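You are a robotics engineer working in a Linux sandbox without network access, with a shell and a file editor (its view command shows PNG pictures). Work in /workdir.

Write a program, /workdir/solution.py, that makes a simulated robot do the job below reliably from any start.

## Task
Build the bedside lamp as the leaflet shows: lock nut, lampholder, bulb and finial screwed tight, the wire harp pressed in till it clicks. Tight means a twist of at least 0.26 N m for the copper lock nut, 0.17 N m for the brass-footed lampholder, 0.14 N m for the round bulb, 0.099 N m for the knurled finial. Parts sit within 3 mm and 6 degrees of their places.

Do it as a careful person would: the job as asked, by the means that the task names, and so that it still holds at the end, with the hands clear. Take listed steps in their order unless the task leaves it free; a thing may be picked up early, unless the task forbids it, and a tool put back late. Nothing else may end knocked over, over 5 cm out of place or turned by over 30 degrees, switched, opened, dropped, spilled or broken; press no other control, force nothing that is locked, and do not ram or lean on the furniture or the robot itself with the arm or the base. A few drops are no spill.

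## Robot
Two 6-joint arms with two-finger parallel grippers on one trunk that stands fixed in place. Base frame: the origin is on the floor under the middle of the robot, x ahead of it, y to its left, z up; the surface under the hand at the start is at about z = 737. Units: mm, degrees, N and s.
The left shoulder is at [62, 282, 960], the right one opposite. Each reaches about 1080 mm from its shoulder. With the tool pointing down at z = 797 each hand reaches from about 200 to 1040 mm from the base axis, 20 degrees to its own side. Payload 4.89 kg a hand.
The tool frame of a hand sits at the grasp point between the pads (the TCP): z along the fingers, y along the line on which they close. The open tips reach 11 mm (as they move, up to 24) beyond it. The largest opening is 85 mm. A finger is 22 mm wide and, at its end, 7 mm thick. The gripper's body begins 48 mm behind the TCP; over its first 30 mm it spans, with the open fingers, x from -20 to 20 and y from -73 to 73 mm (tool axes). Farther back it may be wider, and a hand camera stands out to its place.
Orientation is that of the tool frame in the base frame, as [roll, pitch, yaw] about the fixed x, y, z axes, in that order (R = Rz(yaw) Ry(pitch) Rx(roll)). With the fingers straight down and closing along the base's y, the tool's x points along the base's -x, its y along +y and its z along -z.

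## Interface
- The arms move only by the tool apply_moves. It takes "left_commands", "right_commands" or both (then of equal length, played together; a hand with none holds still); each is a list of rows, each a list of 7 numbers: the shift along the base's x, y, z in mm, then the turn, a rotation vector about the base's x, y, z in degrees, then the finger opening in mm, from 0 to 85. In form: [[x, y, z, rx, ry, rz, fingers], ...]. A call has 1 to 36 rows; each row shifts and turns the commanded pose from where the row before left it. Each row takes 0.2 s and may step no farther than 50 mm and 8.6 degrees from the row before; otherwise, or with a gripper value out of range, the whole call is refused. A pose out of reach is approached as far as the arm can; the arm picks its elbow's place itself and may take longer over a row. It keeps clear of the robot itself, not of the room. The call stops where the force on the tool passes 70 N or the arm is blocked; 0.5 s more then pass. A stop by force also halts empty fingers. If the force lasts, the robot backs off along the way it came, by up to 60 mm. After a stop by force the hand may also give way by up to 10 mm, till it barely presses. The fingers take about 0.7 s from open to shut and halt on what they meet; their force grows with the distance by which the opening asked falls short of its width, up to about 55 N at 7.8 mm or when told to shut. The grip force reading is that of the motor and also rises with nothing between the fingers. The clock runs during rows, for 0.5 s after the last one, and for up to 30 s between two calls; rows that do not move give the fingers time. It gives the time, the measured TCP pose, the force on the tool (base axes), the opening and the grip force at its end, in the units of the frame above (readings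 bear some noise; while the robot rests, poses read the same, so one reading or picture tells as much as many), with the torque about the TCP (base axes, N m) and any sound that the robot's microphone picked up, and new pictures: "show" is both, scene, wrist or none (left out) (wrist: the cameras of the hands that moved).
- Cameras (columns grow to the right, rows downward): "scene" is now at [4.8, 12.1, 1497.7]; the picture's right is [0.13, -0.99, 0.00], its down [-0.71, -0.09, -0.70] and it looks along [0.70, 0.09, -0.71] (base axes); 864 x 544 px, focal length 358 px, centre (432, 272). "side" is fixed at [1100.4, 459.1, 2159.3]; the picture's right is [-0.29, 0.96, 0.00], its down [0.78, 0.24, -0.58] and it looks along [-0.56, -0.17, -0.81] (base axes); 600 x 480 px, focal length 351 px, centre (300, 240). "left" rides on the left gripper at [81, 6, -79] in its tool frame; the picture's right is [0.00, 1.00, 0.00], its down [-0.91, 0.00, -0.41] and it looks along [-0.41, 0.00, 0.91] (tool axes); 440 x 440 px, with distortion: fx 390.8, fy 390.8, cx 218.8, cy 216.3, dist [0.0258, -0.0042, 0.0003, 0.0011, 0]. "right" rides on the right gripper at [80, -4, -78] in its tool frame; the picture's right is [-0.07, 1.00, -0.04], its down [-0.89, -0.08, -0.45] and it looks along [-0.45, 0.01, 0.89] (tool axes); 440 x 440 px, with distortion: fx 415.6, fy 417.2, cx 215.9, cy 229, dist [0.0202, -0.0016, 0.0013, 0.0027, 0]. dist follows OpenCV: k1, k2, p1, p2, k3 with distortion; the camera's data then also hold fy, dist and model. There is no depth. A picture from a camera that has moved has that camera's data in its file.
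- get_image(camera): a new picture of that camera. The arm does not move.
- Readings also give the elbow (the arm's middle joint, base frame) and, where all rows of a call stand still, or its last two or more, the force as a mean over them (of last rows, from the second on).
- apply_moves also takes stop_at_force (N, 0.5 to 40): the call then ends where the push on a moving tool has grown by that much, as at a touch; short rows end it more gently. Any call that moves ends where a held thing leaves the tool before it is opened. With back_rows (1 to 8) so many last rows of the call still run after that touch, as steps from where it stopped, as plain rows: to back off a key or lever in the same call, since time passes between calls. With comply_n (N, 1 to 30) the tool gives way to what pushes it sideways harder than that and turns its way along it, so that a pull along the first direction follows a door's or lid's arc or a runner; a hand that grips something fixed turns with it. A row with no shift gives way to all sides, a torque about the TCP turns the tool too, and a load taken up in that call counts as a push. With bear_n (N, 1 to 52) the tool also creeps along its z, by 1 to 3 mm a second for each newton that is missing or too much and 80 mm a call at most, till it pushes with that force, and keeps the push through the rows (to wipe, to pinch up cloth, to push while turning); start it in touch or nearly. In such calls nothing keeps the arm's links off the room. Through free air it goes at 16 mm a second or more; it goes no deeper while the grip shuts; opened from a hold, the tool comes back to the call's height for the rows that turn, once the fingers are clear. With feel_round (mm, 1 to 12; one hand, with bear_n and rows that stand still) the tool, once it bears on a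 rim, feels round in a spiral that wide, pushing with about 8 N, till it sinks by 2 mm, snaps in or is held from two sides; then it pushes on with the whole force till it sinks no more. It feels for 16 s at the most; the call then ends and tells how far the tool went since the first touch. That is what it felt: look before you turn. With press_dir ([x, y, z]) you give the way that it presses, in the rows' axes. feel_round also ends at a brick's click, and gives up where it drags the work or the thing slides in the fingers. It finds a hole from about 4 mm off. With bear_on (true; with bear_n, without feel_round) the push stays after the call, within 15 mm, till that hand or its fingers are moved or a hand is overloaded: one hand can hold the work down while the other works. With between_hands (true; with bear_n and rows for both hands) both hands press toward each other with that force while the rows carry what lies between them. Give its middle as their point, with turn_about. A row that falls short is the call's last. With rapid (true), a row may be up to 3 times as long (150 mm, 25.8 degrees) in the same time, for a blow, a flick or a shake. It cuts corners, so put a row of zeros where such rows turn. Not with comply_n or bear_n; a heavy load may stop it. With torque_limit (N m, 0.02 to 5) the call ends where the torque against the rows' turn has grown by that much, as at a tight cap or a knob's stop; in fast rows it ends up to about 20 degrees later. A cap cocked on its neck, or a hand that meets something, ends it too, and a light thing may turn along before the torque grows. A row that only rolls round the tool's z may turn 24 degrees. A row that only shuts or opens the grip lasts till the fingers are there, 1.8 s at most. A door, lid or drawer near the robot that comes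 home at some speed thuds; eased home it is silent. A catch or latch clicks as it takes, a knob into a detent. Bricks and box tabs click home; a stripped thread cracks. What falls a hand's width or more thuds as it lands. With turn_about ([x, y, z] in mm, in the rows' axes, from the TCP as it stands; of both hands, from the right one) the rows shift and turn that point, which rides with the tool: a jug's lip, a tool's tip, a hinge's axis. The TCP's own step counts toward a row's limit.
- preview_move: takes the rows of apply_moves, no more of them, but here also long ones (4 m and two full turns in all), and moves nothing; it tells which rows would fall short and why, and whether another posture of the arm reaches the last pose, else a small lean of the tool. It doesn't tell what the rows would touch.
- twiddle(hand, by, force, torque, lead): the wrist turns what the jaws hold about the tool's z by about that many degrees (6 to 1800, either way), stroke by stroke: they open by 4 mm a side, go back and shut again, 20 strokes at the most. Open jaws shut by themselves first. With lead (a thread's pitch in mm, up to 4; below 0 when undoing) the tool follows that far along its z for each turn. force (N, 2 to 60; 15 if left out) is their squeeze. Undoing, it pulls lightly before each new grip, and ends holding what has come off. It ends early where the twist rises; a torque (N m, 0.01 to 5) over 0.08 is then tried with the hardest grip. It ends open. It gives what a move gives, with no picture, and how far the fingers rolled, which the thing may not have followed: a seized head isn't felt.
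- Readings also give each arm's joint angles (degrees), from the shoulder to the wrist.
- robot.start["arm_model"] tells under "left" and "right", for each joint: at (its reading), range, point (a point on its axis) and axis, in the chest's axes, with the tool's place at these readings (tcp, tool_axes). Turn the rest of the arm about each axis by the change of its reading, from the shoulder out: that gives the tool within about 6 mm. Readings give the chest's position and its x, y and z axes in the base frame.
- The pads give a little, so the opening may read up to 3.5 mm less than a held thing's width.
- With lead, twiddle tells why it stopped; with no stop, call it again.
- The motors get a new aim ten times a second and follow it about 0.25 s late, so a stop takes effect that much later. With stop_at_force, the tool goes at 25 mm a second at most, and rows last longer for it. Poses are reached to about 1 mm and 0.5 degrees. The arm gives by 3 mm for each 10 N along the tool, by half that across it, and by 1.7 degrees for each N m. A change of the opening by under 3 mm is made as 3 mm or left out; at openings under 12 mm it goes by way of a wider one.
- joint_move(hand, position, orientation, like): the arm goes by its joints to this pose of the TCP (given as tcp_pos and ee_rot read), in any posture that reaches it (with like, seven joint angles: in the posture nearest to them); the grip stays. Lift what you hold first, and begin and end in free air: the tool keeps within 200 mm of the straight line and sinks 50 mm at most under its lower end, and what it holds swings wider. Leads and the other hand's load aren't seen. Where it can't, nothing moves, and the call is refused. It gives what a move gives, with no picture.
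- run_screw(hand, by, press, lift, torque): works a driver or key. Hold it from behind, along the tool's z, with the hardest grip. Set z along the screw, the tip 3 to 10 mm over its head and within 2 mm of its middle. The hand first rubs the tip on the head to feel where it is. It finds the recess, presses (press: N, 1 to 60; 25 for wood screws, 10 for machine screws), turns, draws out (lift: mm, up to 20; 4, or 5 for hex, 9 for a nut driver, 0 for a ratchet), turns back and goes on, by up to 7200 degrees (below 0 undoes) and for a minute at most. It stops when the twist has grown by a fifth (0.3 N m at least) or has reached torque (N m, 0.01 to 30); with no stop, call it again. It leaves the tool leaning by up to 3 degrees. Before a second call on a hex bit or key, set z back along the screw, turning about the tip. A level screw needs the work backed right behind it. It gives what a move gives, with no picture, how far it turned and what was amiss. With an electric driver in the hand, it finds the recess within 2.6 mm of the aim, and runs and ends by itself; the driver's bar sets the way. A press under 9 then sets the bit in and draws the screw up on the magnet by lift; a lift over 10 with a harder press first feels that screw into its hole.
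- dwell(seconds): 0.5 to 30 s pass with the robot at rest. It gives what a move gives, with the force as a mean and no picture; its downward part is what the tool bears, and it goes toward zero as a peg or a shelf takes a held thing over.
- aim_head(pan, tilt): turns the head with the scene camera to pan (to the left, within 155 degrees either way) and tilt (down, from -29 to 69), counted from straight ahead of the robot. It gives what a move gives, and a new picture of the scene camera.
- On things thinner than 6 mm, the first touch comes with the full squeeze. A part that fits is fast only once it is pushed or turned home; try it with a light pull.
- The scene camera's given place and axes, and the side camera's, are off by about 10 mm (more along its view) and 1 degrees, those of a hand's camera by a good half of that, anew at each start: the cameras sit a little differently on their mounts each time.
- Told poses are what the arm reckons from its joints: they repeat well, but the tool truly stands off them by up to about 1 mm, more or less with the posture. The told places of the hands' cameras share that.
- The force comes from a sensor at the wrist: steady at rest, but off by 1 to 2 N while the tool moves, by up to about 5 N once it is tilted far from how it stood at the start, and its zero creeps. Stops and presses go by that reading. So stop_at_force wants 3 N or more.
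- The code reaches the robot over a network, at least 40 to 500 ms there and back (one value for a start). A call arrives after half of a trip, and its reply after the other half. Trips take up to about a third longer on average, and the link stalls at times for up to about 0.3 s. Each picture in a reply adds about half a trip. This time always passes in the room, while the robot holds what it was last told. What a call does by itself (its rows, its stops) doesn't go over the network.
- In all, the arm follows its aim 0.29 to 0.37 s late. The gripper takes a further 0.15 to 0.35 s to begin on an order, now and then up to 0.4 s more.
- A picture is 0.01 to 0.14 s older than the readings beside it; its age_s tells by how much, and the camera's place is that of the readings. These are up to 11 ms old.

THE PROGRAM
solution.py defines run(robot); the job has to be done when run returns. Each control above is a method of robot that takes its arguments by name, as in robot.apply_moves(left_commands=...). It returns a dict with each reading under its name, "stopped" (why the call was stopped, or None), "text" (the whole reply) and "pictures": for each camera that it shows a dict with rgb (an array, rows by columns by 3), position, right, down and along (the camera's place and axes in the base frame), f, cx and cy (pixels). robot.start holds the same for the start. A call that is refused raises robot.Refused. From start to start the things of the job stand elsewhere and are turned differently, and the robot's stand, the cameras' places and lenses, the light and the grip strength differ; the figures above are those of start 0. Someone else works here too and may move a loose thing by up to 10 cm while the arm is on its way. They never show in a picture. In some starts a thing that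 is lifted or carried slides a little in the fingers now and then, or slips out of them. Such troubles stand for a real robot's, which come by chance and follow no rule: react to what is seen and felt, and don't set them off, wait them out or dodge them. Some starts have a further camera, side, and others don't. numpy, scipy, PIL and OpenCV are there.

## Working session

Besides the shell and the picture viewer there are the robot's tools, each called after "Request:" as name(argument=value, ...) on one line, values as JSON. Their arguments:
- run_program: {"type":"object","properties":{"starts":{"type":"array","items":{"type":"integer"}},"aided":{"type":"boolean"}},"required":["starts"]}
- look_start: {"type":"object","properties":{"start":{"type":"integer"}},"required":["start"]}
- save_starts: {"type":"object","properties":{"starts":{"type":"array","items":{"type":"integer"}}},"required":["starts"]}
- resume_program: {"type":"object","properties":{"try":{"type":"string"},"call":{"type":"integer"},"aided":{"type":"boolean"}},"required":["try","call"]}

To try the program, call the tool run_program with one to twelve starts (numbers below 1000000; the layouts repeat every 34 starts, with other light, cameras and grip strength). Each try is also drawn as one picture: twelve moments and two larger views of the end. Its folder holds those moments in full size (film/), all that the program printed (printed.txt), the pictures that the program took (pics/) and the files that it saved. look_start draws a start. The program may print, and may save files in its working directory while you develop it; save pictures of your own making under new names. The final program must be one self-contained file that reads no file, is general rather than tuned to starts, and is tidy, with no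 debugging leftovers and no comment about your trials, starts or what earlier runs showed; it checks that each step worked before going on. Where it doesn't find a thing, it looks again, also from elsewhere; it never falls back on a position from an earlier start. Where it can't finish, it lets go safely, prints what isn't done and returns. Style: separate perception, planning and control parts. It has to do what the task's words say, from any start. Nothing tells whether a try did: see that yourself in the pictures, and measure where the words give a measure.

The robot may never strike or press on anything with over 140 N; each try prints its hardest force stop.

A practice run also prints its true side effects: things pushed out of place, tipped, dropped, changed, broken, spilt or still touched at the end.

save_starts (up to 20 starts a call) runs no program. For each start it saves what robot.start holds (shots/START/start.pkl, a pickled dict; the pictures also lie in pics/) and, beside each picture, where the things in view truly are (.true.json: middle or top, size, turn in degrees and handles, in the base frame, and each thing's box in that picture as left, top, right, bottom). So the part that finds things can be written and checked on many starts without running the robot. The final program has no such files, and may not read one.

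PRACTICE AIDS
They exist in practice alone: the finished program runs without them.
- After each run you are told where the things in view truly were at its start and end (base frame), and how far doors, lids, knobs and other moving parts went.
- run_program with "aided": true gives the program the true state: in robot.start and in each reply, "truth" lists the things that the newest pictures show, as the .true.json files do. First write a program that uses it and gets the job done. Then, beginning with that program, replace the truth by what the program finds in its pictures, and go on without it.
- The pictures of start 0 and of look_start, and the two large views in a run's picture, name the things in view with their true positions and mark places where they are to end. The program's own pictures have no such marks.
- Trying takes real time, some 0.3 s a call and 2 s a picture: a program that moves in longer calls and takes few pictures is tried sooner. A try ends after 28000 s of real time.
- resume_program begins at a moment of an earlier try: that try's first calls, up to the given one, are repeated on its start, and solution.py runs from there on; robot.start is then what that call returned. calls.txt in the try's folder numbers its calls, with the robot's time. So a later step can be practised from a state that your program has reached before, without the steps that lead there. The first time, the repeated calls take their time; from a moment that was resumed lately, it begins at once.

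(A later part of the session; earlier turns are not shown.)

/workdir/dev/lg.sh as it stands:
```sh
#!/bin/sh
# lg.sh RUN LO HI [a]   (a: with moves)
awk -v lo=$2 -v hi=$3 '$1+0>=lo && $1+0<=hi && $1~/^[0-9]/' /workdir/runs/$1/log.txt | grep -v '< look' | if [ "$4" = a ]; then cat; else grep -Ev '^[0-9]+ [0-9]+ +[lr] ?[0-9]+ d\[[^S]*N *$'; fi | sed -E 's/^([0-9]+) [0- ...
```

```bash
cd /workdir; grep -n "press_till_click" dev/*.py; cat src/40_control.py
```

```text
dev/built.py:1944:def press_till_click(arm, most=58):
dev/built.py:2356:            elif not press_till_click(arm):
dev/dry.py:120:_lw=S.lower;S.lower=lambda *a:_lw(*a) or True;S.start_thread=lambda arm,m,t:arm.feel(arm.grasp.tool_for(m));S.press_till_click=lambda arm,h:arm.feel(arm.aim.shifted(-Z*8)) or True;S.screw_down=screw
dev/dry_src.py:2240:def press_till_click(arm, depth, most):
dev/dry_src.py:2255:        press_till_click(arm, 8, FIRM_PUSH)
dev/dry_src.py:2779:                press_till_click(arm, arm.load.pose.p[2] - height + 4, 22 if arm.grasp.by_stud else FIRM_PUSH)
dev/hooked.py:2234:def press_till_click(arm, depth, most):
dev/hooked.py:2249:        press_till_click(arm, 8, FIRM_PUSH)
dev/hooked.py:2773:                press_till_click(arm, arm.load.pose.p[2] - height + 4, 22 if arm.grasp.by_stud else FIRM_PUSH)
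dev/hooked.py:2985:    for n in 'resists_pull centre_by_touch press_till_click start_thread tighten screw_down'.split(): _wrap(None,n,lambda *a,**k:'',lambda r,*a,**k:r)
dev/hooks.py:109:    for n in 'resists_pull centre_by_touch press_till_click start_thread tighten screw_down'.split(): _wrap(None,n,lambda *a,**k:'',lambda r,*a,**k:r)
dev/lp.py:12:        elif re.match(r'\d+ \d+ < (start_thread|press_till_click|centre_by_touch|tighten|screw_down|enter|lower)',l): tag='after_'+l.split()[3]


# ======================================================================================
# Control
# ======================================================================================

TOUCH = 4  # the push at which a careful move stops
FIRM_PUSH = 58  # the most that is tried on a catch
START_TURN = 100  # by how much a part is turned on to its thread before it is let go
SPIRAL = [np.zeros(3)] + [heading(yaw) * radius for radius, count in ((1.6, 6), (3.2, 10))
                          for yaw in np.arange(count) * 360 / count]


class Snag(Exception):
    """Something did not go as planned; the job looks again and retries."""


class Bump(Snag):
    """An arm ran into something unforeseen."""


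class Arm:
    """One arm with its gripper and its camera."""

    MOST_ROWS = 36

    def __init__(self, robot, readings, hand):
        self.robot, self.readings, self.hand = robot, readings, hand
        self.camera = Camera()
        self.aim = self.pose  # the pose asked for; the tool stands off it by what it presses with
        self.fingers = WIDE_OPEN  # the opening asked for
        self.grasp = None  # how it holds what it carries
        self.zero = np.zeros(3)  # what the force read while the tool last touched nothing

    def _read(self, name):
        return np.array(self.readings[f'{self.hand}_{name}'], float)

    @property
    def pose(self):
        return Pose(self._read('tcp_pos'), Rotation.from_euler('xyz', self._read('ee_rot'), degrees=True).as_matrix())

    @property
    def opening(self):
        return float(np.clip(self._read('grip_width'), 0, WIDE_OPEN))

    @property
    def force(self):
        return self._read('contact_force') - self.zero

    @property
    def twist(self):
        return self._read('wrist_torque')[2]

    @property
    def load(self):
        """What it carries, in the base frame."""
        return self.grasp and self.grasp.held.at(self.pose @ self.grasp.held.pose)

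    @property
    def catch(self):
        """Whether the harp's catch was last heard to be 'shut' or 'open'; None before it is first pressed."""
        return self.readings.get('catch')

    @catch.setter
    def catch(self, state):
        self.readings['catch'] = state

    def listen(self):
        for sound in re.findall(r'snap|click|pop', ' '.join(re.findall(r'heard.*', self.readings['text']))):
            self.catch = self.catch and ('open' if sound == 'pop' else 'shut')

    def look(self):
        picture = self.robot.get_image(camera=self.hand)['pictures'][self.hand]
        return View(picture, self.camera, self.pose, self.opening, self.load)

    def play(self, path, **limits):
        """Steps through the poses, a row each; tells whether one of the limits stopped it."""
        for chunk in itertools.batched(path, self.MOST_ROWS):
            rows = []
            for pose in chunk:
                step = np.round(np.r_[pose.p - self.aim.p, turn_vector(pose.R @ self.aim.R.T), self.fingers], 1)
                self.aim = Pose(self.aim.p + step[:3], turn(step[3:6]) @ self.aim.R)
                rows.append(step.tolist())
            try:
                self.readings.update(self.robot.apply_moves(**{f'{self.hand}_commands': rows}, **limits))
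                self.listen()
                reason = self.readings['stopped'] or ('out of reach' in self.readings['text'] and 'out of reach')
            except self.robot.Refused as refusal:
                reason = f'a move was refused ({refusal})'
            if reason:
                self.aim = self.pose
                if 'asked' in reason and limits:
                    return True
                raise (Bump if 'its limit' in reason or 'blocked' in reason else Snag)(reason)
        return False

    def rest(self):
        """Stands still for a moment, for steady readings."""
        self.play([self.aim] * 3)

    def tare(self):
        """Takes the present force as that of a free tool."""
        self.rest()
        self.zero = self._read('contact_force')

    def set_fingers(self, opening):
        self.fingers = float(np.clip(opening, 0, WIDE_OPEN))
        self.play([self.aim])

    @property
    def empty(self):
        return self.opening < self.fingers + 1.4

    def holds(self, grasp):
        return not self.empty and (grasp.nudges or abs(self.opening - grasp.width) < 2.5 + 0.06 * grasp.width)

    def follow(self, legs, pace=1.0):
        """Runs along the legs through free air, easing into and out of each."""
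        path = []
        for leg in legs:
            count = int(np.ceil(leg.steps((25 if leg.plumb else 42) * pace, 8 * pace)))
            speeds = np.r_[0.3, 0.7, np.ones(max(count - 2, 0)), 0.7, 0.3, 0]
            path += [leg.at(share) for share in np.cumsum(speeds) / speeds.sum()]
        self.play(path)
        if length(self.pose.p - self.aim.p) > 8:
            self.aim = self.pose
            raise Snag('the arm fell short of a pose')
        self.settle(path[-1])

    def settle(self, goal):
        """Makes a short move through free air, and corrects it if the tool ends off the goal."""
        for last in (False, True):
            leg = Leg(self.aim, goal)
            if leg.steps(0.2, 0.2) > 1:
                self.play([*map(leg.at, np.linspace(0, 1, int(leg.steps(6, 4)) + 2)[1:]), goal])
            if last or Leg(self.pose, goal).steps(1.1, 1.0) < 1:
                break
            self.aim = self.pose

    def shift(self, way):
        """Moves the aim, whether or not the tool is free to follow."""
        self.play([self.aim.shifted(way * share) for share in (*np.linspace(0, 1, int(length(way) / 4) + 2)[1:], 1, 1)])

    def feel(self, goal, slowly=4, force=TOUCH):
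        """Moves straight to the goal, the last stretch slowly; tells whether it touched something first."""
        leg = Leg(self.aim, goal)
        distance = max(length(goal.p - leg.start.p), 0.1)
        marks = np.r_[np.arange(0, distance - slowly, 4.5), np.arange(max(distance - slowly, 0), distance, 1), distance]
        return self.play([*map(leg.at, marks[1:] / distance), goal], stop_at_force=force)

    def give(self, force):
        """The shift of the aim that adds this force to what the tool exerts, by the arm's springiness."""
        axis = self.pose.axis
        return 0.17 * (force + axis * (axis @ force))

    def ease(self):
        """Yields to what the hand holds till next to no force is left."""
        for _ in range(5):
            if length(self.force) < 1.8:
                break
            self.shift(1.1 * self.give(self.force))

    def roll(self, angle, rate, pitch=0.0, aside=0.0, **limits):
        """Turns clockwise, seen from above, by at most `rate` a row, sinking by the pitch for each turn.

        The axis is the tool's own, or lies so far aside along the pads.
        """
        start = self.aim
        return self.play([start.turned(turn(-Z * done), start(X * aside)).shifted(-Z * pitch * done / 360)
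                          for done in np.linspace(0, angle, int(abs(angle) / rate) + 2)[1:]], **limits)

    @property
    def wound(self):
        return wound(self.hand, self.pose)

    def close_on(self, grasp):
        """Comes down on a part from where it hovers and grips it."""
        self.settle(Pose(np.r_[grasp.tool.p[:2], self.aim.p[2]], grasp.tool.R))
        touched, short = self.feel(grasp.tool), self.pose.p[2] - grasp.tool.p[2]
        if touched or short > 3.5:
            self.shift(self.pose.p - self.aim.p + Z * 2)
            if short > 2.5:
                raise Snag(f'the hand met something above the {grasp.thing.kind.name}')
        else:
            self.settle(grasp.tool)
        if grasp.by_stud and grasp.thing.lying:
            self.seek_hub(grasp)
        self.set_fingers(grasp.width - grasp.thing.kind.squeeze)
        if not grasp.nudges and not self.holds(grasp):
            self.set_fingers(grasp.opening)
            raise Snag(f'the fingers did not close on the {grasp.thing.kind.name}')
        self.grasp = grasp

    def seek_hub(self, grasp):
        """Feels for the table beside a lying harp's short stud, and slides along this till the hub is met."""
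        self.set_fingers(grasp.width + 5)
        self.feel(self.aim.shifted(-Z * 5), slowly=5)
        self.shift(Z * 1.2)
        self.shift(-level(grasp.thing.pose.axis) * 7)

    def let_go(self):
        """Opens the fingers; if one of them is under the part, draws them back so that the hand is free to rise."""
        grasp, self.grasp = self.grasp, None
        self.set_fingers(grasp.opening)
        slant = abs(self.pose.R[2, 1])
        if slant > 0.25:
            self.settle(self.aim.shifted(-self.pose.axis * 40 * slant))


def enter(arm, mouth, depth):
    """Feeds the held part in by this depth from where it meets its counterpart, feeling round if it must."""
    arm.tare()
    for offset in SPIRAL:
        tool = arm.grasp.tool_for(mouth.shifted(offset))
        arm.settle(tool.shifted(Z * 3))
        if not arm.feel(tool.shifted(-Z * depth), slowly=depth + 3) or arm.pose.p[2] < tool.p[2] - 0.7 * depth:
            return
        if arm.pose.p[2] > tool.p[2] + 2.5:
            mouth = mouth.shifted(Z * 1.5)
        arm.shift(Z * 3)
    raise Snag(f'the {arm.grasp.held.kind.name} does not go in')


def lower(arm, height):
    """Lowers the held part to this height, yielding where it binds; tells whether it came to rest."""
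    stalls = 0
    while stalls < 7:
        before = arm.pose.p[2]
        if not arm.feel(arm.aim.shifted(Z * (height - 2.5 - arm.load.pose.p[2])), slowly=7):
            return False
        stalls += arm.pose.p[2] > before - 3
        if arm.load.pose.p[2] < height + 2 + min(stalls, 2):
            break
        arm.shift(-Z)
        binding = level(arm.force)
        arm.shift(Z + arm.give(binding) + 0.4 * unit(binding))
    return True


def press_till_click(arm, depth, most):
    """Presses straight down, ever harder, till the harp's catch shuts; by this depth and force at the most."""
    arm.catch, lowest = 'open', arm.pose.p[2] - depth
    for _ in range(45):
        if arm.catch == 'shut' or arm.force[2] > most or arm.pose.p[2] < lowest:
            break
        arm.shift(arm.give(0.5 * level(arm.force) - Z * 5) if arm.force[2] > 3 else -Z * 1.4)
    arm.shift(arm.give(arm.force))
    if arm.catch != 'shut':
        raise Snag('the harp did not click')


def keep_harp_in(arm):
    """If the harp has popped out under the part that the fingers grip, presses it home again."""
    if arm.catch == 'open' and not arm.empty:
        press_till_click(arm, 8, FIRM_PUSH)


def loosen(arm, grasp):
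    """Opens the fingers just enough to turn round a part on the lamp."""
    keep_harp_in(arm)
    arm.set_fingers(grasp.width + 7)


def resists_pull(arm):
    """Whether the held part is fast on the lamp, by a light pull."""
    keep_harp_in(arm)
    arm.ease()
    for _ in range(2):
        arm.shift(Z * 1.3)
        if arm.force[2] < -2.2 or arm.catch == 'open':
            arm.ease()
            keep_harp_in(arm)
            return True
    return False


def start_thread(arm, mouth, thread):
    """Sets the held part on its thread and turns it under a light, straight push, till it holds."""
    for offset in SPIRAL[:7]:
        tool = arm.grasp.tool_for(mouth.shifted(offset))
        arm.settle(tool.shifted(Z * 4))
        arm.tare()
        if not arm.feel(tool.shifted(-Z * 8), slowly=12):
            break
        aside = level(arm.load.pose.p - arm.pose.p) @ arm.pose.R[:, 0]
        for _ in range(4):
            arm.shift(arm.give(arm.force - Z * 3))
            arm.roll(START_TURN / 4, 8, thread.pitch, aside)
        if resists_pull(arm):
            return
        arm.shift(Z * 2)
        arm.roll(-START_TURN, 8)
    raise Snag(f'the thread does not take the {arm.grasp.held.kind.name}')


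def centre_by_touch(arm, grasp):
    """Closes on a part of the lamp from two sides in turn, and each time yields till the lamp stands free."""
    for angle in (90, 0):
        loosen(arm, grasp)
        arm.roll(angle - ROLL_LIMIT - arm.wound, 23)
        arm.tare()
        arm.set_fingers(grasp.width - 4)
        arm.rest()
        arm.ease()


def tighten(arm, grasp, thread):
    """Turns a seated part on in small steps till it is well tight; returns the twist that two steps in a row reached.

    The hand leans on the lamp meanwhile, so that the foot stays put, and leaves off if the pads slide down.
    No torque limit is used here, as the wrist turns back a little after such a stop.
    """
    loosen(arm, grasp)
    arm.roll(min(0, ROLL_LIMIT - 110 - arm.wound), 23)
    arm.rest()
    free, height, twists, reached = arm.twist, arm.pose.p[2], [0], 0
    arm.set_fingers(grasp.width - (6 if grasp.thing.kind.rolls else WIDE_OPEN))
    arm.shift(-Z * thread.lean)
    while reached < 1.4 * thread.tight + 0.12 and len(twists) * thread.nudge < (100 if reached > 0.06 else 30):
        arm.roll(thread.nudge, 4)
        twists.append(arm.twist - free)
        reached = max(reached, min(twists[-2:]))
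        if arm.pose.p[2] < height - 2.3:
            break
    arm.shift(Z * thread.lean)
    return reached


def screw_down(arm, grasp, thread, expected):
    """Screws a part down stroke by stroke, slowly from two thirds of the expected turn on; returns the twist reached.

    If the pads slip before that is well over what is asked, a smaller margin will do after each new grip.
    """
    centre_by_touch(arm, grasp)
    turned, reached, margin = 0, 0, 1.3
    for _ in range(int(expected / (2 * ROLL_LIMIT)) + 12):
        loosen(arm, grasp)
        arm.roll(-ROLL_LIMIT - arm.wound, 23)
        arm.set_fingers(grasp.width - 4)
        if not arm.holds(grasp):
            raise Snag(f'the {grasp.thing.kind.name} is not between the fingers')
        pitch = thread.pitch * (turned < expected)
        quick = np.clip(0.67 * expected - turned, 0, 2 * ROLL_LIMIT)
        seated = any(arm.roll(angle, rate, pitch, torque_limit=0.08)
                     for angle, rate in ((quick, 23), (2 * ROLL_LIMIT - quick, 8)) if angle > 1)
        turned += arm.wound + ROLL_LIMIT
        twist = tighten(arm, grasp, thread) if seated else 0
        reached = max(reached, twist)
        if reached > margin * thread.tight and twist > 0.06:
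            keep_harp_in(arm)
            return reached
        margin = max(margin - 0.1 * (twist > 0.06), 1.03)
    raise Snag(f'the {grasp.thing.kind.name} does not get tight')
```

```bash
cd /workdir; sed -i 's/S.press_till_click=lambda arm,h:/S.press_till_click=lambda arm,h,m:/' dev/dry.py; python3 dev/build.py dev | grep -v "unused local"; wc -l solution.py
```

```text
3046 solution.py
```

Request:
run_program(starts=[71,78,79,80,81,82,83,84,85], aided=true)

```text
start 71: the program ran to its end; ended at 1510 s after 716 calls; force stops 0; side effects: none; picture: runs/033_start71/film.png
truly, at the start (base frame, mm): round lamp foot middle [794.0, 122.0, 843.0], turned -176.0 degrees; brass foot cup middle [622.0, -219.0, 754.0], turned -17.0 degrees; maple barrel middle [901.0, -23.0, 762.0], turned 141.0 degrees; brass ring middle [678.0, 194.0, 752.0], turned 137.0 degrees; glazed ball middle [738.0, -36.0, 770.0], turned 165.0 degrees; brass ring middle [645.0, 53.0, 752.0], turned -77.0 degrees; walnut cone middle [604.0, -89.0, 761.0], turned -97.0 degrees; black neck sleeve middle [925.0, -119.0, 755.0], turned 28.0 degrees; harp saddle middle [686.0, -87.0, 756.0], turned 104.0 degrees; linen shade middle [787.0, 322.0, 796.0], turned 7.0 degrees; copper lock nut middle [667.0, 367.0, 753.0], turned -141.0 degrees; brass-footed lampholder middle [930.0, 201.0, 763.0], turned 12.0 degrees; round bulb middle [652.0, -70.0, 765.0], turned -41.0 degrees; wire harp middle [865.0, -94.0, 819.0], turned -92.0 degrees; knurled finial middle [741.0, -158.0, 755.0], turned 7.0 degrees; lantern pane middle [633.0, 526.0, 807.0], turned -92.0 degrees
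truly, at the end (base frame, mm): round lamp foot middle [735.0, 106.0, 843.0], turned -178.0 degrees; brass foot cup middle [735.0, 107.0, 776.0], turned -22.0 degrees; maple barrel middle [735.0, 106.0, 796.0], turned -145.0 degrees; glazed ball middle [735.0, 106.0, 840.0], turned 164.0 degrees; walnut cone middle [735.0, 106.0, 883.0], turned -144.0 degrees; black neck sleeve middle [735.0, 107.0, 903.0], turned -44.0 degrees; harp saddle middle [734.0, 106.0, 918.0], turned -152.0 degrees; linen shade middle [735.0, 106.0, 999.0], turned 117.0 degrees; brass-footed lampholder middle [735.0, 106.0, 952.0], turned -5.0 degrees; round bulb middle [735.0, 106.0, 990.0], turned -11.0 degrees; wire harp middle [734.0, 106.0, 981.0], turned -152.0 degrees; knurled finial middle [734.0, 106.0, 1055.0], turned 53.0 degrees; lantern pane middle [633.0, 526.0, 807.0], turned -92.0 degrees; copper roof middle [498.0, 512.0, 781.0], turned -73.0 degrees; lantern pane middle [678.0, 524.0, 807.0], turned -92.0 degrees; lantern pane middle [712.0, 522.0, 807.0], turned -92.0 degrees
The nut is tight at 0.50 N m.
The lampholder is tight at 0.71 N m.
The bulb is tight at 0.57 N m.
The finial is tight at 0.27 N m.
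The lamp is built.
calls 716 clock 1510 cpu 172

start 78: the program ran to its end; ended at 1589 s after 712 calls; force stops 0; side effects: none; picture: runs/033_start78/film.png
truly, at the start (base frame, mm): round lamp foot middle [839.0, 115.0, 831.0], turned 0.0 degrees; brass foot cup middle [726.0, -89.0, 747.0], turned -1.0 degrees; maple barrel middle [681.0, 359.0, 754.0], turned 3.0 degrees; brass ring middle [937.0, 145.0, 745.0], turned -76.0 degrees; glazed ball middle [774.0, 324.0, 762.0], turned -158.0 degrees; brass ring middle [798.0, -223.0, 745.0], turned 27.0 degrees; walnut cone middle [995.0, -152.0, 753.0], turned 97.0 degrees; black neck sleeve middle [642.0, 152.0, 748.0], turned -139.0 degrees; harp saddle middle [736.0, 31.0, 749.0], turned -20.0 degrees; linen shade middle [887.0, 322.0, 786.0], turned -87.0 degrees; copper lock nut middle [781.0, -25.0, 746.0], turned 90.0 degrees; brass-footed lampholder middle [742.0, 111.0, 756.0], turned -30.0 degrees; round bulb middle [869.0, -49.0, 757.0], turned 89.0 degrees; wire harp middle [914.0, -71.0, 809.0], turned -88.0 degrees; knurled finial middle [694.0, -15.0, 749.0], turned 4.0 degrees; lantern pane middle [636.0, 532.0, 808.0], turned -88.0 degrees
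truly, at the end (base frame, mm): round lamp foot middle [685.0, 173.0, 831.0], turned -3.0 degrees; brass foot cup middle [686.0, 174.0, 768.0], turned -34.0 degrees; maple barrel middle [685.0, 174.0, 786.0], turned -13.0 degrees; glazed ball middle [686.0, 174.0, 828.0], turned -160.0 degrees; walnut cone middle [685.0, 174.0, 868.0], turned 96.0 degrees; harp saddle middle [686.0, 174.0, 901.0], turned 26.0 degrees; linen shade middle [685.0, 174.0, 977.0], turned -125.0 degrees; brass-footed lampholder middle [685.0, 173.0, 933.0], turned -119.0 degrees; round bulb middle [685.0, 173.0, 969.0], turned 132.0 degrees; wire harp middle [686.0, 174.0, 961.0], turned -154.0 degrees; knurled finial middle [686.0, 174.0, 1031.0], turned 56.0 degrees; lantern pane middle [636.0, 532.0, 808.0], turned -88.0 degrees; copper roof middle [513.0, 552.0, 774.0], turned -92.0 degrees; lantern pane middle [680.0, 534.0, 808.0], turned -88.0 degrees; lantern pane middle [725.0, 535.0, 808.0], turned -88.0 degrees; roof ball middle [520.0, 655.0, 756.0], turned 130.0 degrees
The nut is tight at 0.51 N m.
The lampholder is tight at 0.51 N m.
The bulb is tight at 0.47 N m.
The finial is tight at 0.26 N m.
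The lamp is built.
calls 712 clock 1588 cpu 169

start 79: the program ran to its end; ended at 939 s after 425 calls; force stops 0; side effects: none; picture: runs/033_start79/film.png
truly, at the start (base frame, mm): round lamp foot middle [885.0, 60.0, 836.0], turned -73.0 degrees; brass foot cup middle [721.0, 106.0, 744.0], turned -85.0 degrees; maple barrel middle [675.0, 202.0, 752.0], turned 84.0 degrees; brass ring middle [809.0, -201.0, 742.0], turned -24.0 degrees; glazed ball middle [701.0, 297.0, 760.0], turned 127.0 degrees; brass ring middle [949.0, -188.0, 742.0], turned 42.0 degrees; walnut cone middle [1059.0, -239.0, 751.0], turned 120.0 degrees; black neck sleeve middle [765.0, 288.0, 745.0], turned -57.0 degrees; harp saddle middle [661.0, 40.0, 746.0], turned -58.0 degrees; linen shade middle [898.0, 285.0, 787.0], turned -109.0 degrees; copper lock nut middle [739.0, -29.0, 743.0], turned -87.0 degrees; brass-footed lampholder middle [960.0, -86.0, 754.0], turned 99.0 degrees; round bulb middle [678.0, -171.0, 756.0], turned -92.0 degrees; wire harp middle [901.0, -107.0, 811.0], turned -91.0 degrees; knurled finial middle [631.0, -150.0, 746.0], turned 154.0 degrees; orange duster middle [796.0, -452.0, 739.0], its own corners [[645.0, -320.0, 739.0], [660.0, -601.0, 739.0], [948.0, -585.0, 739.0], [931.0, -303.0, 739.0]], 99% lying open
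truly, at the end (base frame, mm): round lamp foot middle [885.0, 60.0, 836.0], turned -73.0 degrees; brass foot cup middle [721.0, 106.0, 744.0], turned -85.0 degrees; maple barrel middle [675.0, 202.0, 752.0], turned 84.0 degrees; brass ring middle [809.0, -201.0, 742.0], turned -24.0 degrees; glazed ball middle [701.0, 297.0, 760.0], turned 127.0 degrees; brass ring middle [949.0, -188.0, 742.0], turned 42.0 degrees; walnut cone middle [1059.0, -239.0, 751.0], turned 120.0 degrees; black neck sleeve middle [765.0, 288.0, 745.0], turned -57.0 degrees; harp saddle middle [661.0, 40.0, 746.0], turned -58.0 degrees; linen shade middle [898.0, 285.0, 787.0], turned -109.0 degrees; copper lock nut middle [739.0, -29.0, 743.0], turned -87.0 degrees; brass-footed lampholder middle [960.0, -86.0, 754.0], turned 99.0 degrees; round bulb middle [678.0, -171.0, 756.0], turned -92.0 degrees; wire harp middle [902.0, -107.0, 811.0], turned -91.0 degrees; knurled finial middle [631.0, -150.0, 746.0], turned 154.0 degrees; lantern pane middle [652.0, 505.0, 798.0], turned -91.0 degrees
Snag: the arm fell short of a pose.
Snag: the arm fell short of a pose.
Snag: the arm fell short of a pose.
Snag: the arm fell short of a pose.
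Snag: the arm fell short of a pose.
Snag: the arm fell short of a pose.
Snag: the arm fell short of a pose.
Snag: the arm fell short of a pose.
Snag: the arm fell short of a pose.
Snag: the arm fell short of a pose.
Snag: the arm fell short of a pose.
Snag: the arm fell short of a pose.
Not done: cup, barrel, ring, ball, ring, cone, sleeve, saddle, nut, lampholder, bulb, harp, shade, finial.
calls 425 clock 939 cpu 452

start 80: the program ran to its end; ended at 1533 s after 744 calls; force stops 0; side effects: none; picture: runs/033_start80/film.png
truly, at the start (base frame, mm): round lamp foot middle [884.0, 134.0, 827.0], turned 104.0 degrees; brass foot cup middle [664.0, 248.0, 744.0], turned -52.0 degrees; maple barrel middle [891.0, 285.0, 751.0], turned 170.0 degrees; brass ring middle [630.0, 81.0, 742.0], turned -125.0 degrees; glazed ball middle [964.0, 380.0, 759.0], turned 172.0 degrees; brass ring middle [849.0, -86.0, 742.0], turned 63.0 degrees; walnut cone middle [720.0, 155.0, 750.0], turned 77.0 degrees; black neck sleeve middle [669.0, 361.0, 744.0], turned -25.0 degrees; harp saddle middle [786.0, -63.0, 745.0], turned -149.0 degrees; linen shade middle [826.0, 384.0, 783.0], turned 83.0 degrees; copper lock nut middle [676.0, -77.0, 743.0], turned -15.0 degrees; brass-footed lampholder middle [696.0, 453.0, 752.0], turned -157.0 degrees; round bulb middle [966.0, -167.0, 754.0], turned -55.0 degrees; wire harp middle [915.0, -16.0, 805.0], turned -86.0 degrees; knurled finial middle [755.0, -191.0, 745.0], turned -5.0 degrees; lantern pane middle [626.0, 578.0, 797.0], turned -86.0 degrees
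truly, at the end (base frame, mm): round lamp foot middle [701.0, 42.0, 827.0], turned 95.0 degrees; brass foot cup middle [701.0, 43.0, 764.0], turned -76.0 degrees; maple barrel middle [701.0, 42.0, 783.0], turned 177.0 degrees; glazed ball middle [701.0, 42.0, 824.0], turned 105.0 degrees; brass ring middle [701.0, 43.0, 800.0], turned 71.0 degrees; walnut cone middle [700.0, 42.0, 864.0], turned 114.0 degrees; black neck sleeve middle [701.0, 42.0, 883.0], turned -50.0 degrees; harp saddle middle [701.0, 42.0, 897.0], turned -160.0 degrees; linen shade middle [702.0, 42.0, 973.0], turned 82.0 degrees; brass-footed lampholder middle [701.0, 42.0, 929.0], turned 83.0 degrees; round bulb middle [701.0, 42.0, 965.0], turned -126.0 degrees; wire harp middle [701.0, 42.0, 956.0], turned -161.0 degrees; knurled finial middle [701.0, 42.0, 1026.0], turned 95.0 degrees; lantern pane middle [626.0, 578.0, 797.0], turned -86.0 degrees; copper roof middle [515.0, 561.0, 771.0], turned -102.0 degrees; lantern pane middle [665.0, 581.0, 797.0], turned -86.0 degrees
The nut is tight at 0.38 N m.
The lampholder is tight at 0.42 N m.
The bulb is tight at 0.47 N m.
The finial is tight at 0.28 N m.
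The lamp is built.
calls 744 clock 1533 cpu 144

start 81: the program ran to its end; ended at 2244 s after 901 calls; force stops 0; side effects: none; picture: runs/033_start81/film.png
truly, at the start (base frame, mm): round lamp foot middle [834.0, 36.0, 829.0], turned 172.0 degrees; brass foot cup middle [822.0, 152.0, 746.0], turned -20.0 degrees; maple barrel middle [713.0, 197.0, 754.0], turned 89.0 degrees; brass ring middle [628.0, 288.0, 744.0], turned -28.0 degrees; glazed ball middle [663.0, -218.0, 761.0], turned 149.0 degrees; brass ring middle [798.0, -180.0, 744.0], turned -155.0 degrees; walnut cone middle [957.0, -98.0, 753.0], turned -82.0 degrees; black neck sleeve middle [844.0, 243.0, 747.0], turned -18.0 degrees; harp saddle middle [890.0, 179.0, 748.0], turned 127.0 degrees; linen shade middle [871.0, 399.0, 785.0], turned -95.0 degrees; copper lock nut middle [728.0, 315.0, 745.0], turned 23.0 degrees; brass-footed lampholder middle [691.0, 15.0, 755.0], turned 131.0 degrees; round bulb middle [674.0, -168.0, 757.0], turned -77.0 degrees; wire harp middle [880.0, -110.0, 807.0], turned -92.0 degrees; knurled finial middle [947.0, 21.0, 748.0], turned -131.0 degrees; lantern pane middle [687.0, 509.0, 804.0], turned -92.0 degrees
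truly, at the end (base frame, mm): round lamp foot middle [676.0, 166.0, 829.0], turned 166.0 degrees; brass foot cup middle [676.0, 166.0, 767.0], turned -23.0 degrees; maple barrel middle [676.0, 166.0, 785.0], turned 37.0 degrees; glazed ball middle [676.0, 166.0, 826.0], turned 98.0 degrees; brass ring middle [676.0, 166.0, 850.0], turned -147.0 degrees; walnut cone middle [676.0, 166.0, 866.0], turned -89.0 degrees; harp saddle middle [676.0, 166.0, 898.0], turned -158.0 degrees; linen shade middle [676.0, 166.0, 973.0], turned -8.0 degrees; brass-footed lampholder middle [676.0, 166.0, 930.0], turned -93.0 degrees; round bulb middle [676.0, 166.0, 965.0], turned -50.0 degrees; wire harp middle [676.0, 166.0, 957.0], turned -158.0 degrees; knurled finial middle [676.0, 166.0, 1026.0], turned 45.0 degrees; lantern pane middle [639.0, 511.0, 804.0], turned -92.0 degrees; copper roof middle [526.0, 486.0, 773.0], turned -87.0 degrees; lantern pane middle [687.0, 509.0, 804.0], turned -92.0 degrees; roof ball middle [520.0, 636.0, 755.0], turned 81.0 degrees
Snag: the fingers did not close on the cup.
Snag: the cup is not where it was.
The nut is tight at 0.49 N m.
The lampholder is tight at 0.41 N m.
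The bulb is tight at 0.46 N m.
Snag: stopped in row 1 (right hand): the held thing left the tool; the commanded pose is now the measured one.
Snag: the finial is not where it was.
The finial is tight at 0.29 N m.
The lamp is built.
calls 901 clock 2244 cpu 227

start 82: the program ran to its end; ended at 1938 s after 795 calls; force stops 0; side effects: none; picture: runs/033_start82/film.png
truly, at the start (base frame, mm): round lamp foot middle [834.0, 189.0, 837.0], turned -73.0 degrees; brass foot cup middle [725.0, -70.0, 748.0], turned 116.0 degrees; maple barrel middle [694.0, 239.0, 756.0], turned 64.0 degrees; brass ring middle [683.0, -31.0, 746.0], turned -163.0 degrees; glazed ball middle [841.0, -168.0, 764.0], turned 79.0 degrees; brass ring middle [963.0, 119.0, 746.0], turned -51.0 degrees; walnut cone middle [842.0, 81.0, 755.0], turned 67.0 degrees; black neck sleeve middle [754.0, 283.0, 749.0], turned 74.0 degrees; harp saddle middle [810.0, -28.0, 750.0], turned -62.0 degrees; linen shade middle [868.0, 396.0, 790.0], turned 106.0 degrees; copper lock nut middle [715.0, 58.0, 747.0], turned -64.0 degrees; brass-footed lampholder middle [638.0, 368.0, 757.0], turned 27.0 degrees; round bulb middle [748.0, -67.0, 768.0], turned 48.0 degrees; wire harp middle [914.0, -28.0, 813.0], turned -86.0 degrees; knurled finial middle [968.0, 41.0, 750.0], turned -167.0 degrees; lantern pane middle [654.0, 564.0, 810.0], turned -86.0 degrees
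truly, at the end (base frame, mm): round lamp foot middle [682.0, 160.0, 837.0], turned -75.0 degrees; brass foot cup middle [682.0, 160.0, 770.0], turned 144.0 degrees; maple barrel middle [682.0, 160.0, 790.0], turned 96.0 degrees; brass ring middle [682.0, 161.0, 808.0], turned -151.0 degrees; glazed ball middle [682.0, 160.0, 834.0], turned 92.0 degrees; walnut cone middle [682.0, 160.0, 876.0], turned 34.0 degrees; harp saddle middle [682.0, 160.0, 911.0], turned 27.0 degrees; linen shade middle [682.0, 160.0, 991.0], turned 111.0 degrees; brass-footed lampholder middle [682.0, 160.0, 945.0], turned -121.0 degrees; round bulb middle [682.0, 160.0, 983.0], turned 148.0 degrees; wire harp middle [682.0, 160.0, 974.0], turned -153.0 degrees; knurled finial middle [682.0, 160.0, 1047.0], turned 69.0 degrees; lantern pane middle [603.0, 560.0, 810.0], turned -86.0 degrees; copper roof middle [498.0, 542.0, 771.0], turned -73.0 degrees; lantern pane middle [654.0, 564.0, 810.0], turned -86.0 degrees; lantern pane middle [693.0, 567.0, 810.0], turned -86.0 degrees
The nut is tight at 0.50 N m.
The lampholder is tight at 0.46 N m.
The bulb is tight at 0.42 N m.
Snag: stopped in row 9 (left hand): the held thing left the tool; the commanded pose is now the measured one.
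The finial is tight at 0.27 N m.
The lamp is built.
calls 795 clock 1937 cpu 239

start 83: the program ran to its end; ended at 1694 s after 780 calls; force stops 0; side effects: none; picture: runs/033_start83/film.png
truly, at the start (base frame, mm): round lamp foot middle [821.0, 115.0, 828.0], turned -90.0 degrees; brass foot cup middle [713.0, 283.0, 739.0], turned -20.0 degrees; maple barrel middle [729.0, 392.0, 747.0], turned 111.0 degrees; brass ring middle [692.0, -133.0, 737.0], turned 139.0 degrees; glazed ball middle [617.0, 293.0, 755.0], turned 30.0 degrees; brass ring middle [730.0, -199.0, 737.0], turned 124.0 degrees; walnut cone middle [940.0, 136.0, 746.0], turned 46.0 degrees; black neck sleeve middle [637.0, 412.0, 740.0], turned 105.0 degrees; harp saddle middle [652.0, 143.0, 741.0], turned -128.0 degrees; linen shade middle [874.0, 357.0, 781.0], turned 174.0 degrees; copper lock nut middle [722.0, 121.0, 738.0], turned 108.0 degrees; brass-footed lampholder middle [800.0, -74.0, 749.0], turned -62.0 degrees; round bulb middle [824.0, -200.0, 750.0], turned -129.0 degrees; wire harp middle [887.0, -43.0, 805.0], turned -88.0 degrees; knurled finial middle [631.0, 18.0, 741.0], turned 120.0 degrees; lantern pane middle [601.0, 557.0, 800.0], turned -88.0 degrees
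truly, at the end (base frame, mm): round lamp foot middle [731.0, -74.0, 828.0], turned -94.0 degrees; brass foot cup middle [731.0, -74.0, 761.0], turned 80.0 degrees; maple barrel middle [731.0, -74.0, 781.0], turned 17.0 degrees; brass ring middle [732.0, -74.0, 799.0], turned 151.0 degrees; glazed ball middle [731.0, -74.0, 825.0], turned 11.0 degrees; brass ring middle [730.0, -75.0, 852.0], turned 128.0 degrees; walnut cone middle [731.0, -75.0, 869.0], turned 52.0 degrees; harp saddle middle [731.0, -74.0, 904.0], turned -171.0 degrees; linen shade middle [731.0, -74.0, 985.0], turned -143.0 degrees; brass-footed lampholder middle [731.0, -74.0, 938.0], turned -65.0 degrees; round bulb middle [731.0, -74.0, 976.0], turned -90.0 degrees; wire harp middle [731.0, -74.0, 967.0], turned -170.0 degrees; knurled finial middle [731.0, -74.0, 1041.0], turned -62.0 degrees; lantern pane middle [601.0, 557.0, 800.0], turned -88.0 degrees; lantern pane middle [652.0, 559.0, 800.0], turned -88.0 degrees; lantern pane middle [697.0, 561.0, 800.0], turned -88.0 degrees
The nut is tight at 0.52 N m.
The lampholder is tight at 0.73 N m.
The bulb is tight at 0.66 N m.
Snag: stopped in row 6 (left hand): the held thing left the tool; the commanded pose is now the measured one.
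Snag: stopped in row 13 (right hand): the held thing left the tool; the commanded pose is now the measured one.
The finial is tight at 0.26 N m.
The lamp is built.
calls 780 clock 1694 cpu 152

start 84: the program ran to its end; ended at 1631 s after 770 calls; force stops 0; side effects: none; picture: runs/033_start84/film.png
truly, at the start (base frame, mm): round lamp foot middle [888.0, 266.0, 837.0], turned 73.0 degrees; brass foot cup middle [631.0, 151.0, 751.0], turned -47.0 degrees; maple barrel middle [627.0, 449.0, 759.0], turned -173.0 degrees; brass ring middle [662.0, 206.0, 749.0], turned 112.0 degrees; glazed ball middle [642.0, 349.0, 766.0], turned -120.0 degrees; brass ring middle [818.0, -39.0, 749.0], turned -134.0 degrees; walnut cone middle [708.0, 249.0, 758.0], turned 19.0 degrees; black neck sleeve middle [760.0, 354.0, 752.0], turned 27.0 degrees; harp saddle middle [679.0, 29.0, 753.0], turned -58.0 degrees; linen shade middle [859.0, 497.0, 792.0], turned -165.0 degrees; copper lock nut middle [972.0, -75.0, 750.0], turned 42.0 degrees; brass-footed lampholder middle [828.0, 34.0, 760.0], turned -103.0 degrees; round bulb middle [700.0, -79.0, 762.0], turned -76.0 degrees; wire harp middle [885.0, 31.0, 814.0], turned -86.0 degrees; knurled finial middle [765.0, 79.0, 753.0], turned -84.0 degrees; copper roof middle [445.0, 592.0, 778.0], turned -92.0 degrees
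truly, at the end (base frame, mm): round lamp foot middle [652.0, 197.0, 837.0], turned 70.0 degrees; brass foot cup middle [652.0, 197.0, 772.0], turned -94.0 degrees; maple barrel middle [652.0, 196.0, 792.0], turned 125.0 degrees; glazed ball middle [651.0, 196.0, 834.0], turned -168.0 degrees; walnut cone middle [653.0, 197.0, 876.0], turned 15.0 degrees; black neck sleeve middle [652.0, 197.0, 895.0], turned 17.0 degrees; harp saddle middle [651.0, 197.0, 910.0], turned 161.0 degrees; linen shade middle [651.0, 196.0, 987.0], turned -112.0 degrees; brass-footed lampholder middle [652.0, 197.0, 942.0], turned 163.0 degrees; round bulb middle [652.0, 197.0, 979.0], turned -44.0 degrees; wire harp middle [651.0, 197.0, 970.0], turned -19.0 degrees; knurled finial middle [651.0, 197.0, 1042.0], turned 87.0 degrees; lantern pane middle [577.0, 620.0, 811.0], turned -86.0 degrees; lantern pane middle [627.0, 624.0, 811.0], turned -86.0 degrees; copper roof middle [445.0, 592.0, 778.0], turned -92.0 degrees; lantern pane middle [664.0, 627.0, 811.0], turned -86.0 degrees
Snag: the saddle is not where it was.
The nut is tight at 0.52 N m.
The lampholder is tight at 0.43 N m.
The bulb is tight at 0.66 N m.
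Snag: stopped in row 7 (left hand): the held thing left the tool; the commanded pose is now the measured one.
The finial is tight at 0.29 N m.
The lamp is built.
calls 770 clock 1631 cpu 189

start 85: the program ran to its end; ended at 1816 s after 763 calls; force stops 0; side effects: none; picture: runs/033_start85/film.png
truly, at the start (base frame, mm): round lamp foot middle [822.0, 147.0, 825.0], turned -43.0 degrees; brass foot cup middle [689.0, 35.0, 740.0], turned 102.0 degrees; maple barrel middle [807.0, 4.0, 748.0], turned -101.0 degrees; brass ring middle [769.0, 338.0, 739.0], turned 165.0 degrees; glazed ball middle [647.0, 220.0, 756.0], turned 13.0 degrees; brass ring middle [639.0, 7.0, 739.0], turned -119.0 degrees; walnut cone middle [774.0, -90.0, 747.0], turned -2.0 degrees; black neck sleeve middle [697.0, 190.0, 741.0], turned 147.0 degrees; harp saddle middle [927.0, 173.0, 742.0], turned 116.0 degrees; linen shade middle [884.0, 348.0, 780.0], turned -11.0 degrees; copper lock nut middle [735.0, -117.0, 740.0], turned -46.0 degrees; brass-footed lampholder middle [827.0, -105.0, 750.0], turned 66.0 degrees; round bulb middle [682.0, -129.0, 751.0], turned -104.0 degrees; wire harp middle [907.0, -67.0, 803.0], turned -89.0 degrees; knurled finial middle [947.0, -17.0, 742.0], turned -89.0 degrees; lantern pane middle [633.0, 538.0, 798.0], turned -89.0 degrees
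truly, at the end (base frame, mm): round lamp foot middle [735.0, 92.0, 825.0], turned -50.0 degrees; brass foot cup middle [735.0, 92.0, 761.0], turned 95.0 degrees; maple barrel middle [734.0, 91.0, 780.0], turned -102.0 degrees; glazed ball middle [734.0, 92.0, 822.0], turned 32.0 degrees; walnut cone middle [735.0, 92.0, 863.0], turned 21.0 degrees; black neck sleeve middle [735.0, 91.0, 882.0], turned 139.0 degrees; harp saddle middle [735.0, 92.0, 896.0], turned 17.0 degrees; linen shade middle [735.0, 91.0, 972.0], turned -15.0 degrees; brass-footed lampholder middle [735.0, 92.0, 928.0], turned 142.0 degrees; round bulb middle [735.0, 92.0, 964.0], turned 77.0 degrees; wire harp middle [735.0, 92.0, 955.0], turned -164.0 degrees; knurled finial middle [735.0, 92.0, 1026.0], turned -39.0 degrees; lantern pane middle [633.0, 538.0, 798.0], turned -89.0 degrees; copper roof middle [500.0, 560.0, 764.0], turned -135.0 degrees; lantern pane middle [681.0, 539.0, 798.0], turned -89.0 degrees; lantern pane middle [717.0, 540.0, 798.0], turned -89.0 degrees
Snag: the barrel is not where it was.
The nut is tight at 0.54 N m.
The lampholder is tight at 0.52 N m.
The bulb is tight at 0.32 N m.
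The finial is tight at 0.28 N m.
The lamp is built.
calls 763 clock 1816 cpu 174
```

```bash
cd /workdir; grep -n SNAG runs/033_start79/log.txt | head -3; W=200 dev/lg.sh 033_start79 20 48 a | head -60
```

```text
86:62 145 !!SNAG in confirm the arm fell short of a pose
90:63 150 !!SNAG in sweep the arm fell short of a pose
210:160 336 !!SNAG in confirm the arm fell short of a pose
20 r18 d[-245 -575 43 4.9 17.1 32] g85.0 -> [479.6 -459.9 1090] F[-0.2 -0.4 -0.1] Tz-0.01 w85.1 0.0N 
21 l13 d[215 -325 -43 1.6 8.8 -20] g85.0 -> [694.8 134.9 1046.6] F[0.2 0.8 0.6] Tz0.02 w85.1 0.1N 
23 l 7 d[-5 145 0 0 1 30] g85.0 -> [689.5 280.2 1046.9] F[0.2 0.2 0.6] Tz-0.01 w85.1 0.0N 
25 l 7 d[0 150 0 0 0 -20] g85.0 -> [690 430 1046.9] F[0 0.3 0.6] Tz0.01 w85.1 0.1N 
27 l 7 d[135 0 0 -2.1 -9.8 -5] g85.0 -> [825.1 429.7 1046.7] F[-0.1 0.1 -0.2] Tz-0.01 w85.1 0.0N 
29 l 7 d[-15 -150 0 0 0 25] g85.0 -> [809.4 279.6 1047.1] F[-0.2 0 -0.1] Tz-0.01 w85.1 0.1N 
31 l 7 d[-25 -130 0 -0.2 -3 -25] g85.0 -> [784.8 149.8 1046.8] F[0.2 0.1 -0.6] Tz-0.01 w85.1 0.0N 
33 l 9 d[5 225 0 -10.9 -18.8 -30] g85.0 -> [790 375.6 1046.8] F[-1.5 -2 -1.5] Tz0.14 w85.1 0.0N 
35 l10 d[-60 -250 0 -1.8 -4.5 45] g85.0 -> [729.7 124.9 1047.4] F[-0.7 -1 -1.8] Tz0.06 w85.1 0.1N 
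37 l 8 d[25 -70 0 -3.3 11.4 32] g85.0 -> [754.5 54.6 1046.6] F[-0.2 -0.3 -0.4] Tz0.00 w85.1 0.1N 
38 < find foot 0.61 foot mid[884.8 61.1 837.3] tilt0.0 dir0 ERR[-0.2 1.1 1.3] Ttilt0 Tyaw-73.0
38 < find block 0.57 block mid[899.9 -136.4 756.8] tilt0.0 dir89 (7.2s)
38 < find shade 0.61 shade mid[897.6 283.9 788.4] tilt0.0 dir11 ERR[-0.4 -1.1 1.4] Ttilt0 Tyaw-109.0 (6.4s)
38 < find cup 0.81 cup mid[722.3 107.2 746.8] tilt0.0 dir0 ERR[1.3 1.2 2.8] Ttilt0 Tyaw-85.0
38 < find barrel 0.73 barrel mid[675.6 201.7 754.7] tilt0.0 dir0 ERR[0.6 -0.3 2.7] Ttilt0 Tyaw84.0
38 < find ball 0.64 ball mid[701.3 297.3 763.3] tilt0.0 dir0 ERR[0.3 0.3 3.3] Ttilt0 Tyaw127.0
38 < find cone 0.41 cone mid[1059 -237 753.8] tilt0.0 dir0 ERR[-0 2 2.8] Ttilt0 Tyaw120.0
38 < find nut 0.81 nut mid[740.1 -27.2 745.5] tilt0.0 dir0 ERR[1.1 1.8 2.5] Ttilt0 Tyaw-87.0
38 < find ring 0.74 ring mid[809.6 -199.7 744.5] tilt0.0 dir0 ERR[0.6 1.3 2.5] Ttilt0 Tyaw-24.0
38 < find ring 0.54 ring mid[949.4 -186.8 744.8] tilt0.0 dir0 ERR[0.4 1.2 2.8] Ttilt0 Tyaw42.0
38 < find bulb 0.54 bulb mid[679.7 -168.9 755.8] tilt68.0 dir48 ERR[1.7 2.1 -0.2] Ttilt70 Tyaw-92.0 (18.1s)
38 < find lampholder 0.24 lampholder mid[960.1 -84.9 756.2] tilt90.0 dir-81 ERR[0.1 1.1 2.2] Ttilt90 Tyaw99.0
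38 < find saddle 0.73 saddle mid[662.8 41 748.9] tilt0.0 dir122 ERR[1.8 1 2.9] Ttilt0 Tyaw-58.0
38 < find sleeve 0.80 sleeve mid[764.3 287 747.7] tilt0.0 dir0 ERR[-0.7 -1 2.7] Ttilt0 Tyaw-57.0
38 < find finial 0.48 finial mid[632.7 -147.4 748.9] tilt100.0 dir64 ERR[1.7 2.6 2.9] Ttilt100 Tyaw154.0
38 < find cone 0.41 cone mid[1059 -237 753.8] tilt0.0 dir0 ERR[-0 2 2.8] Ttilt0 Tyaw120.0
38 < find lampholder 0.24 lampholder mid[960.1 -84.9 756.2] tilt90.0 dir-81 ERR[0.1 1.1 2.2] Ttilt90 Tyaw99.0
38 > confirm ['bulb', 'harp', 'cone', 'lampholder']
39 l15 d[-275 405 43 -4.9 17.1 -32] g85.0 -> [479.5 459.7 1089.8] F[0.1 -0.1 -0.1] Tz-0.01 w85.1 0.1N 
40 r14 d[230.5 302.7 -230.6 -2.8 14.7 22] g85.0 -> [710.1 -157.2 858.5] F[0.1 -0.5 -0.5] Tz0.00 w85.1 0.0N 
42 r 7 d[-43.6 -17.6 4.6 9.4 -23.2 0] g85.0 -> [667 -175.1 863.9] F[-0.1 -0.7 -0.2] Tz-0.01 w85.1 0.0N 
44 r12 d[3.4 14.5 0 0 0 -70] g85.0 -> [670 -160.5 863.9] F[-0.4 -0.6 0.5] Tz0.01 w85.1 0.1N 
46 r21 d[9.1 -22.7 0 0 0 140] g85.0 -> [679 -183.3 864] F[-0.2 -0.1 -0.2] Tz-0.02 w85.1 0.0N 
48 r26 d[-0.9 26.1 0 0 0 -180] g85.0 -> [677.8 -157.6 863.8] F[-0.7 -0.7 0.3] Tz0.02 w85.1 0.0N 
```

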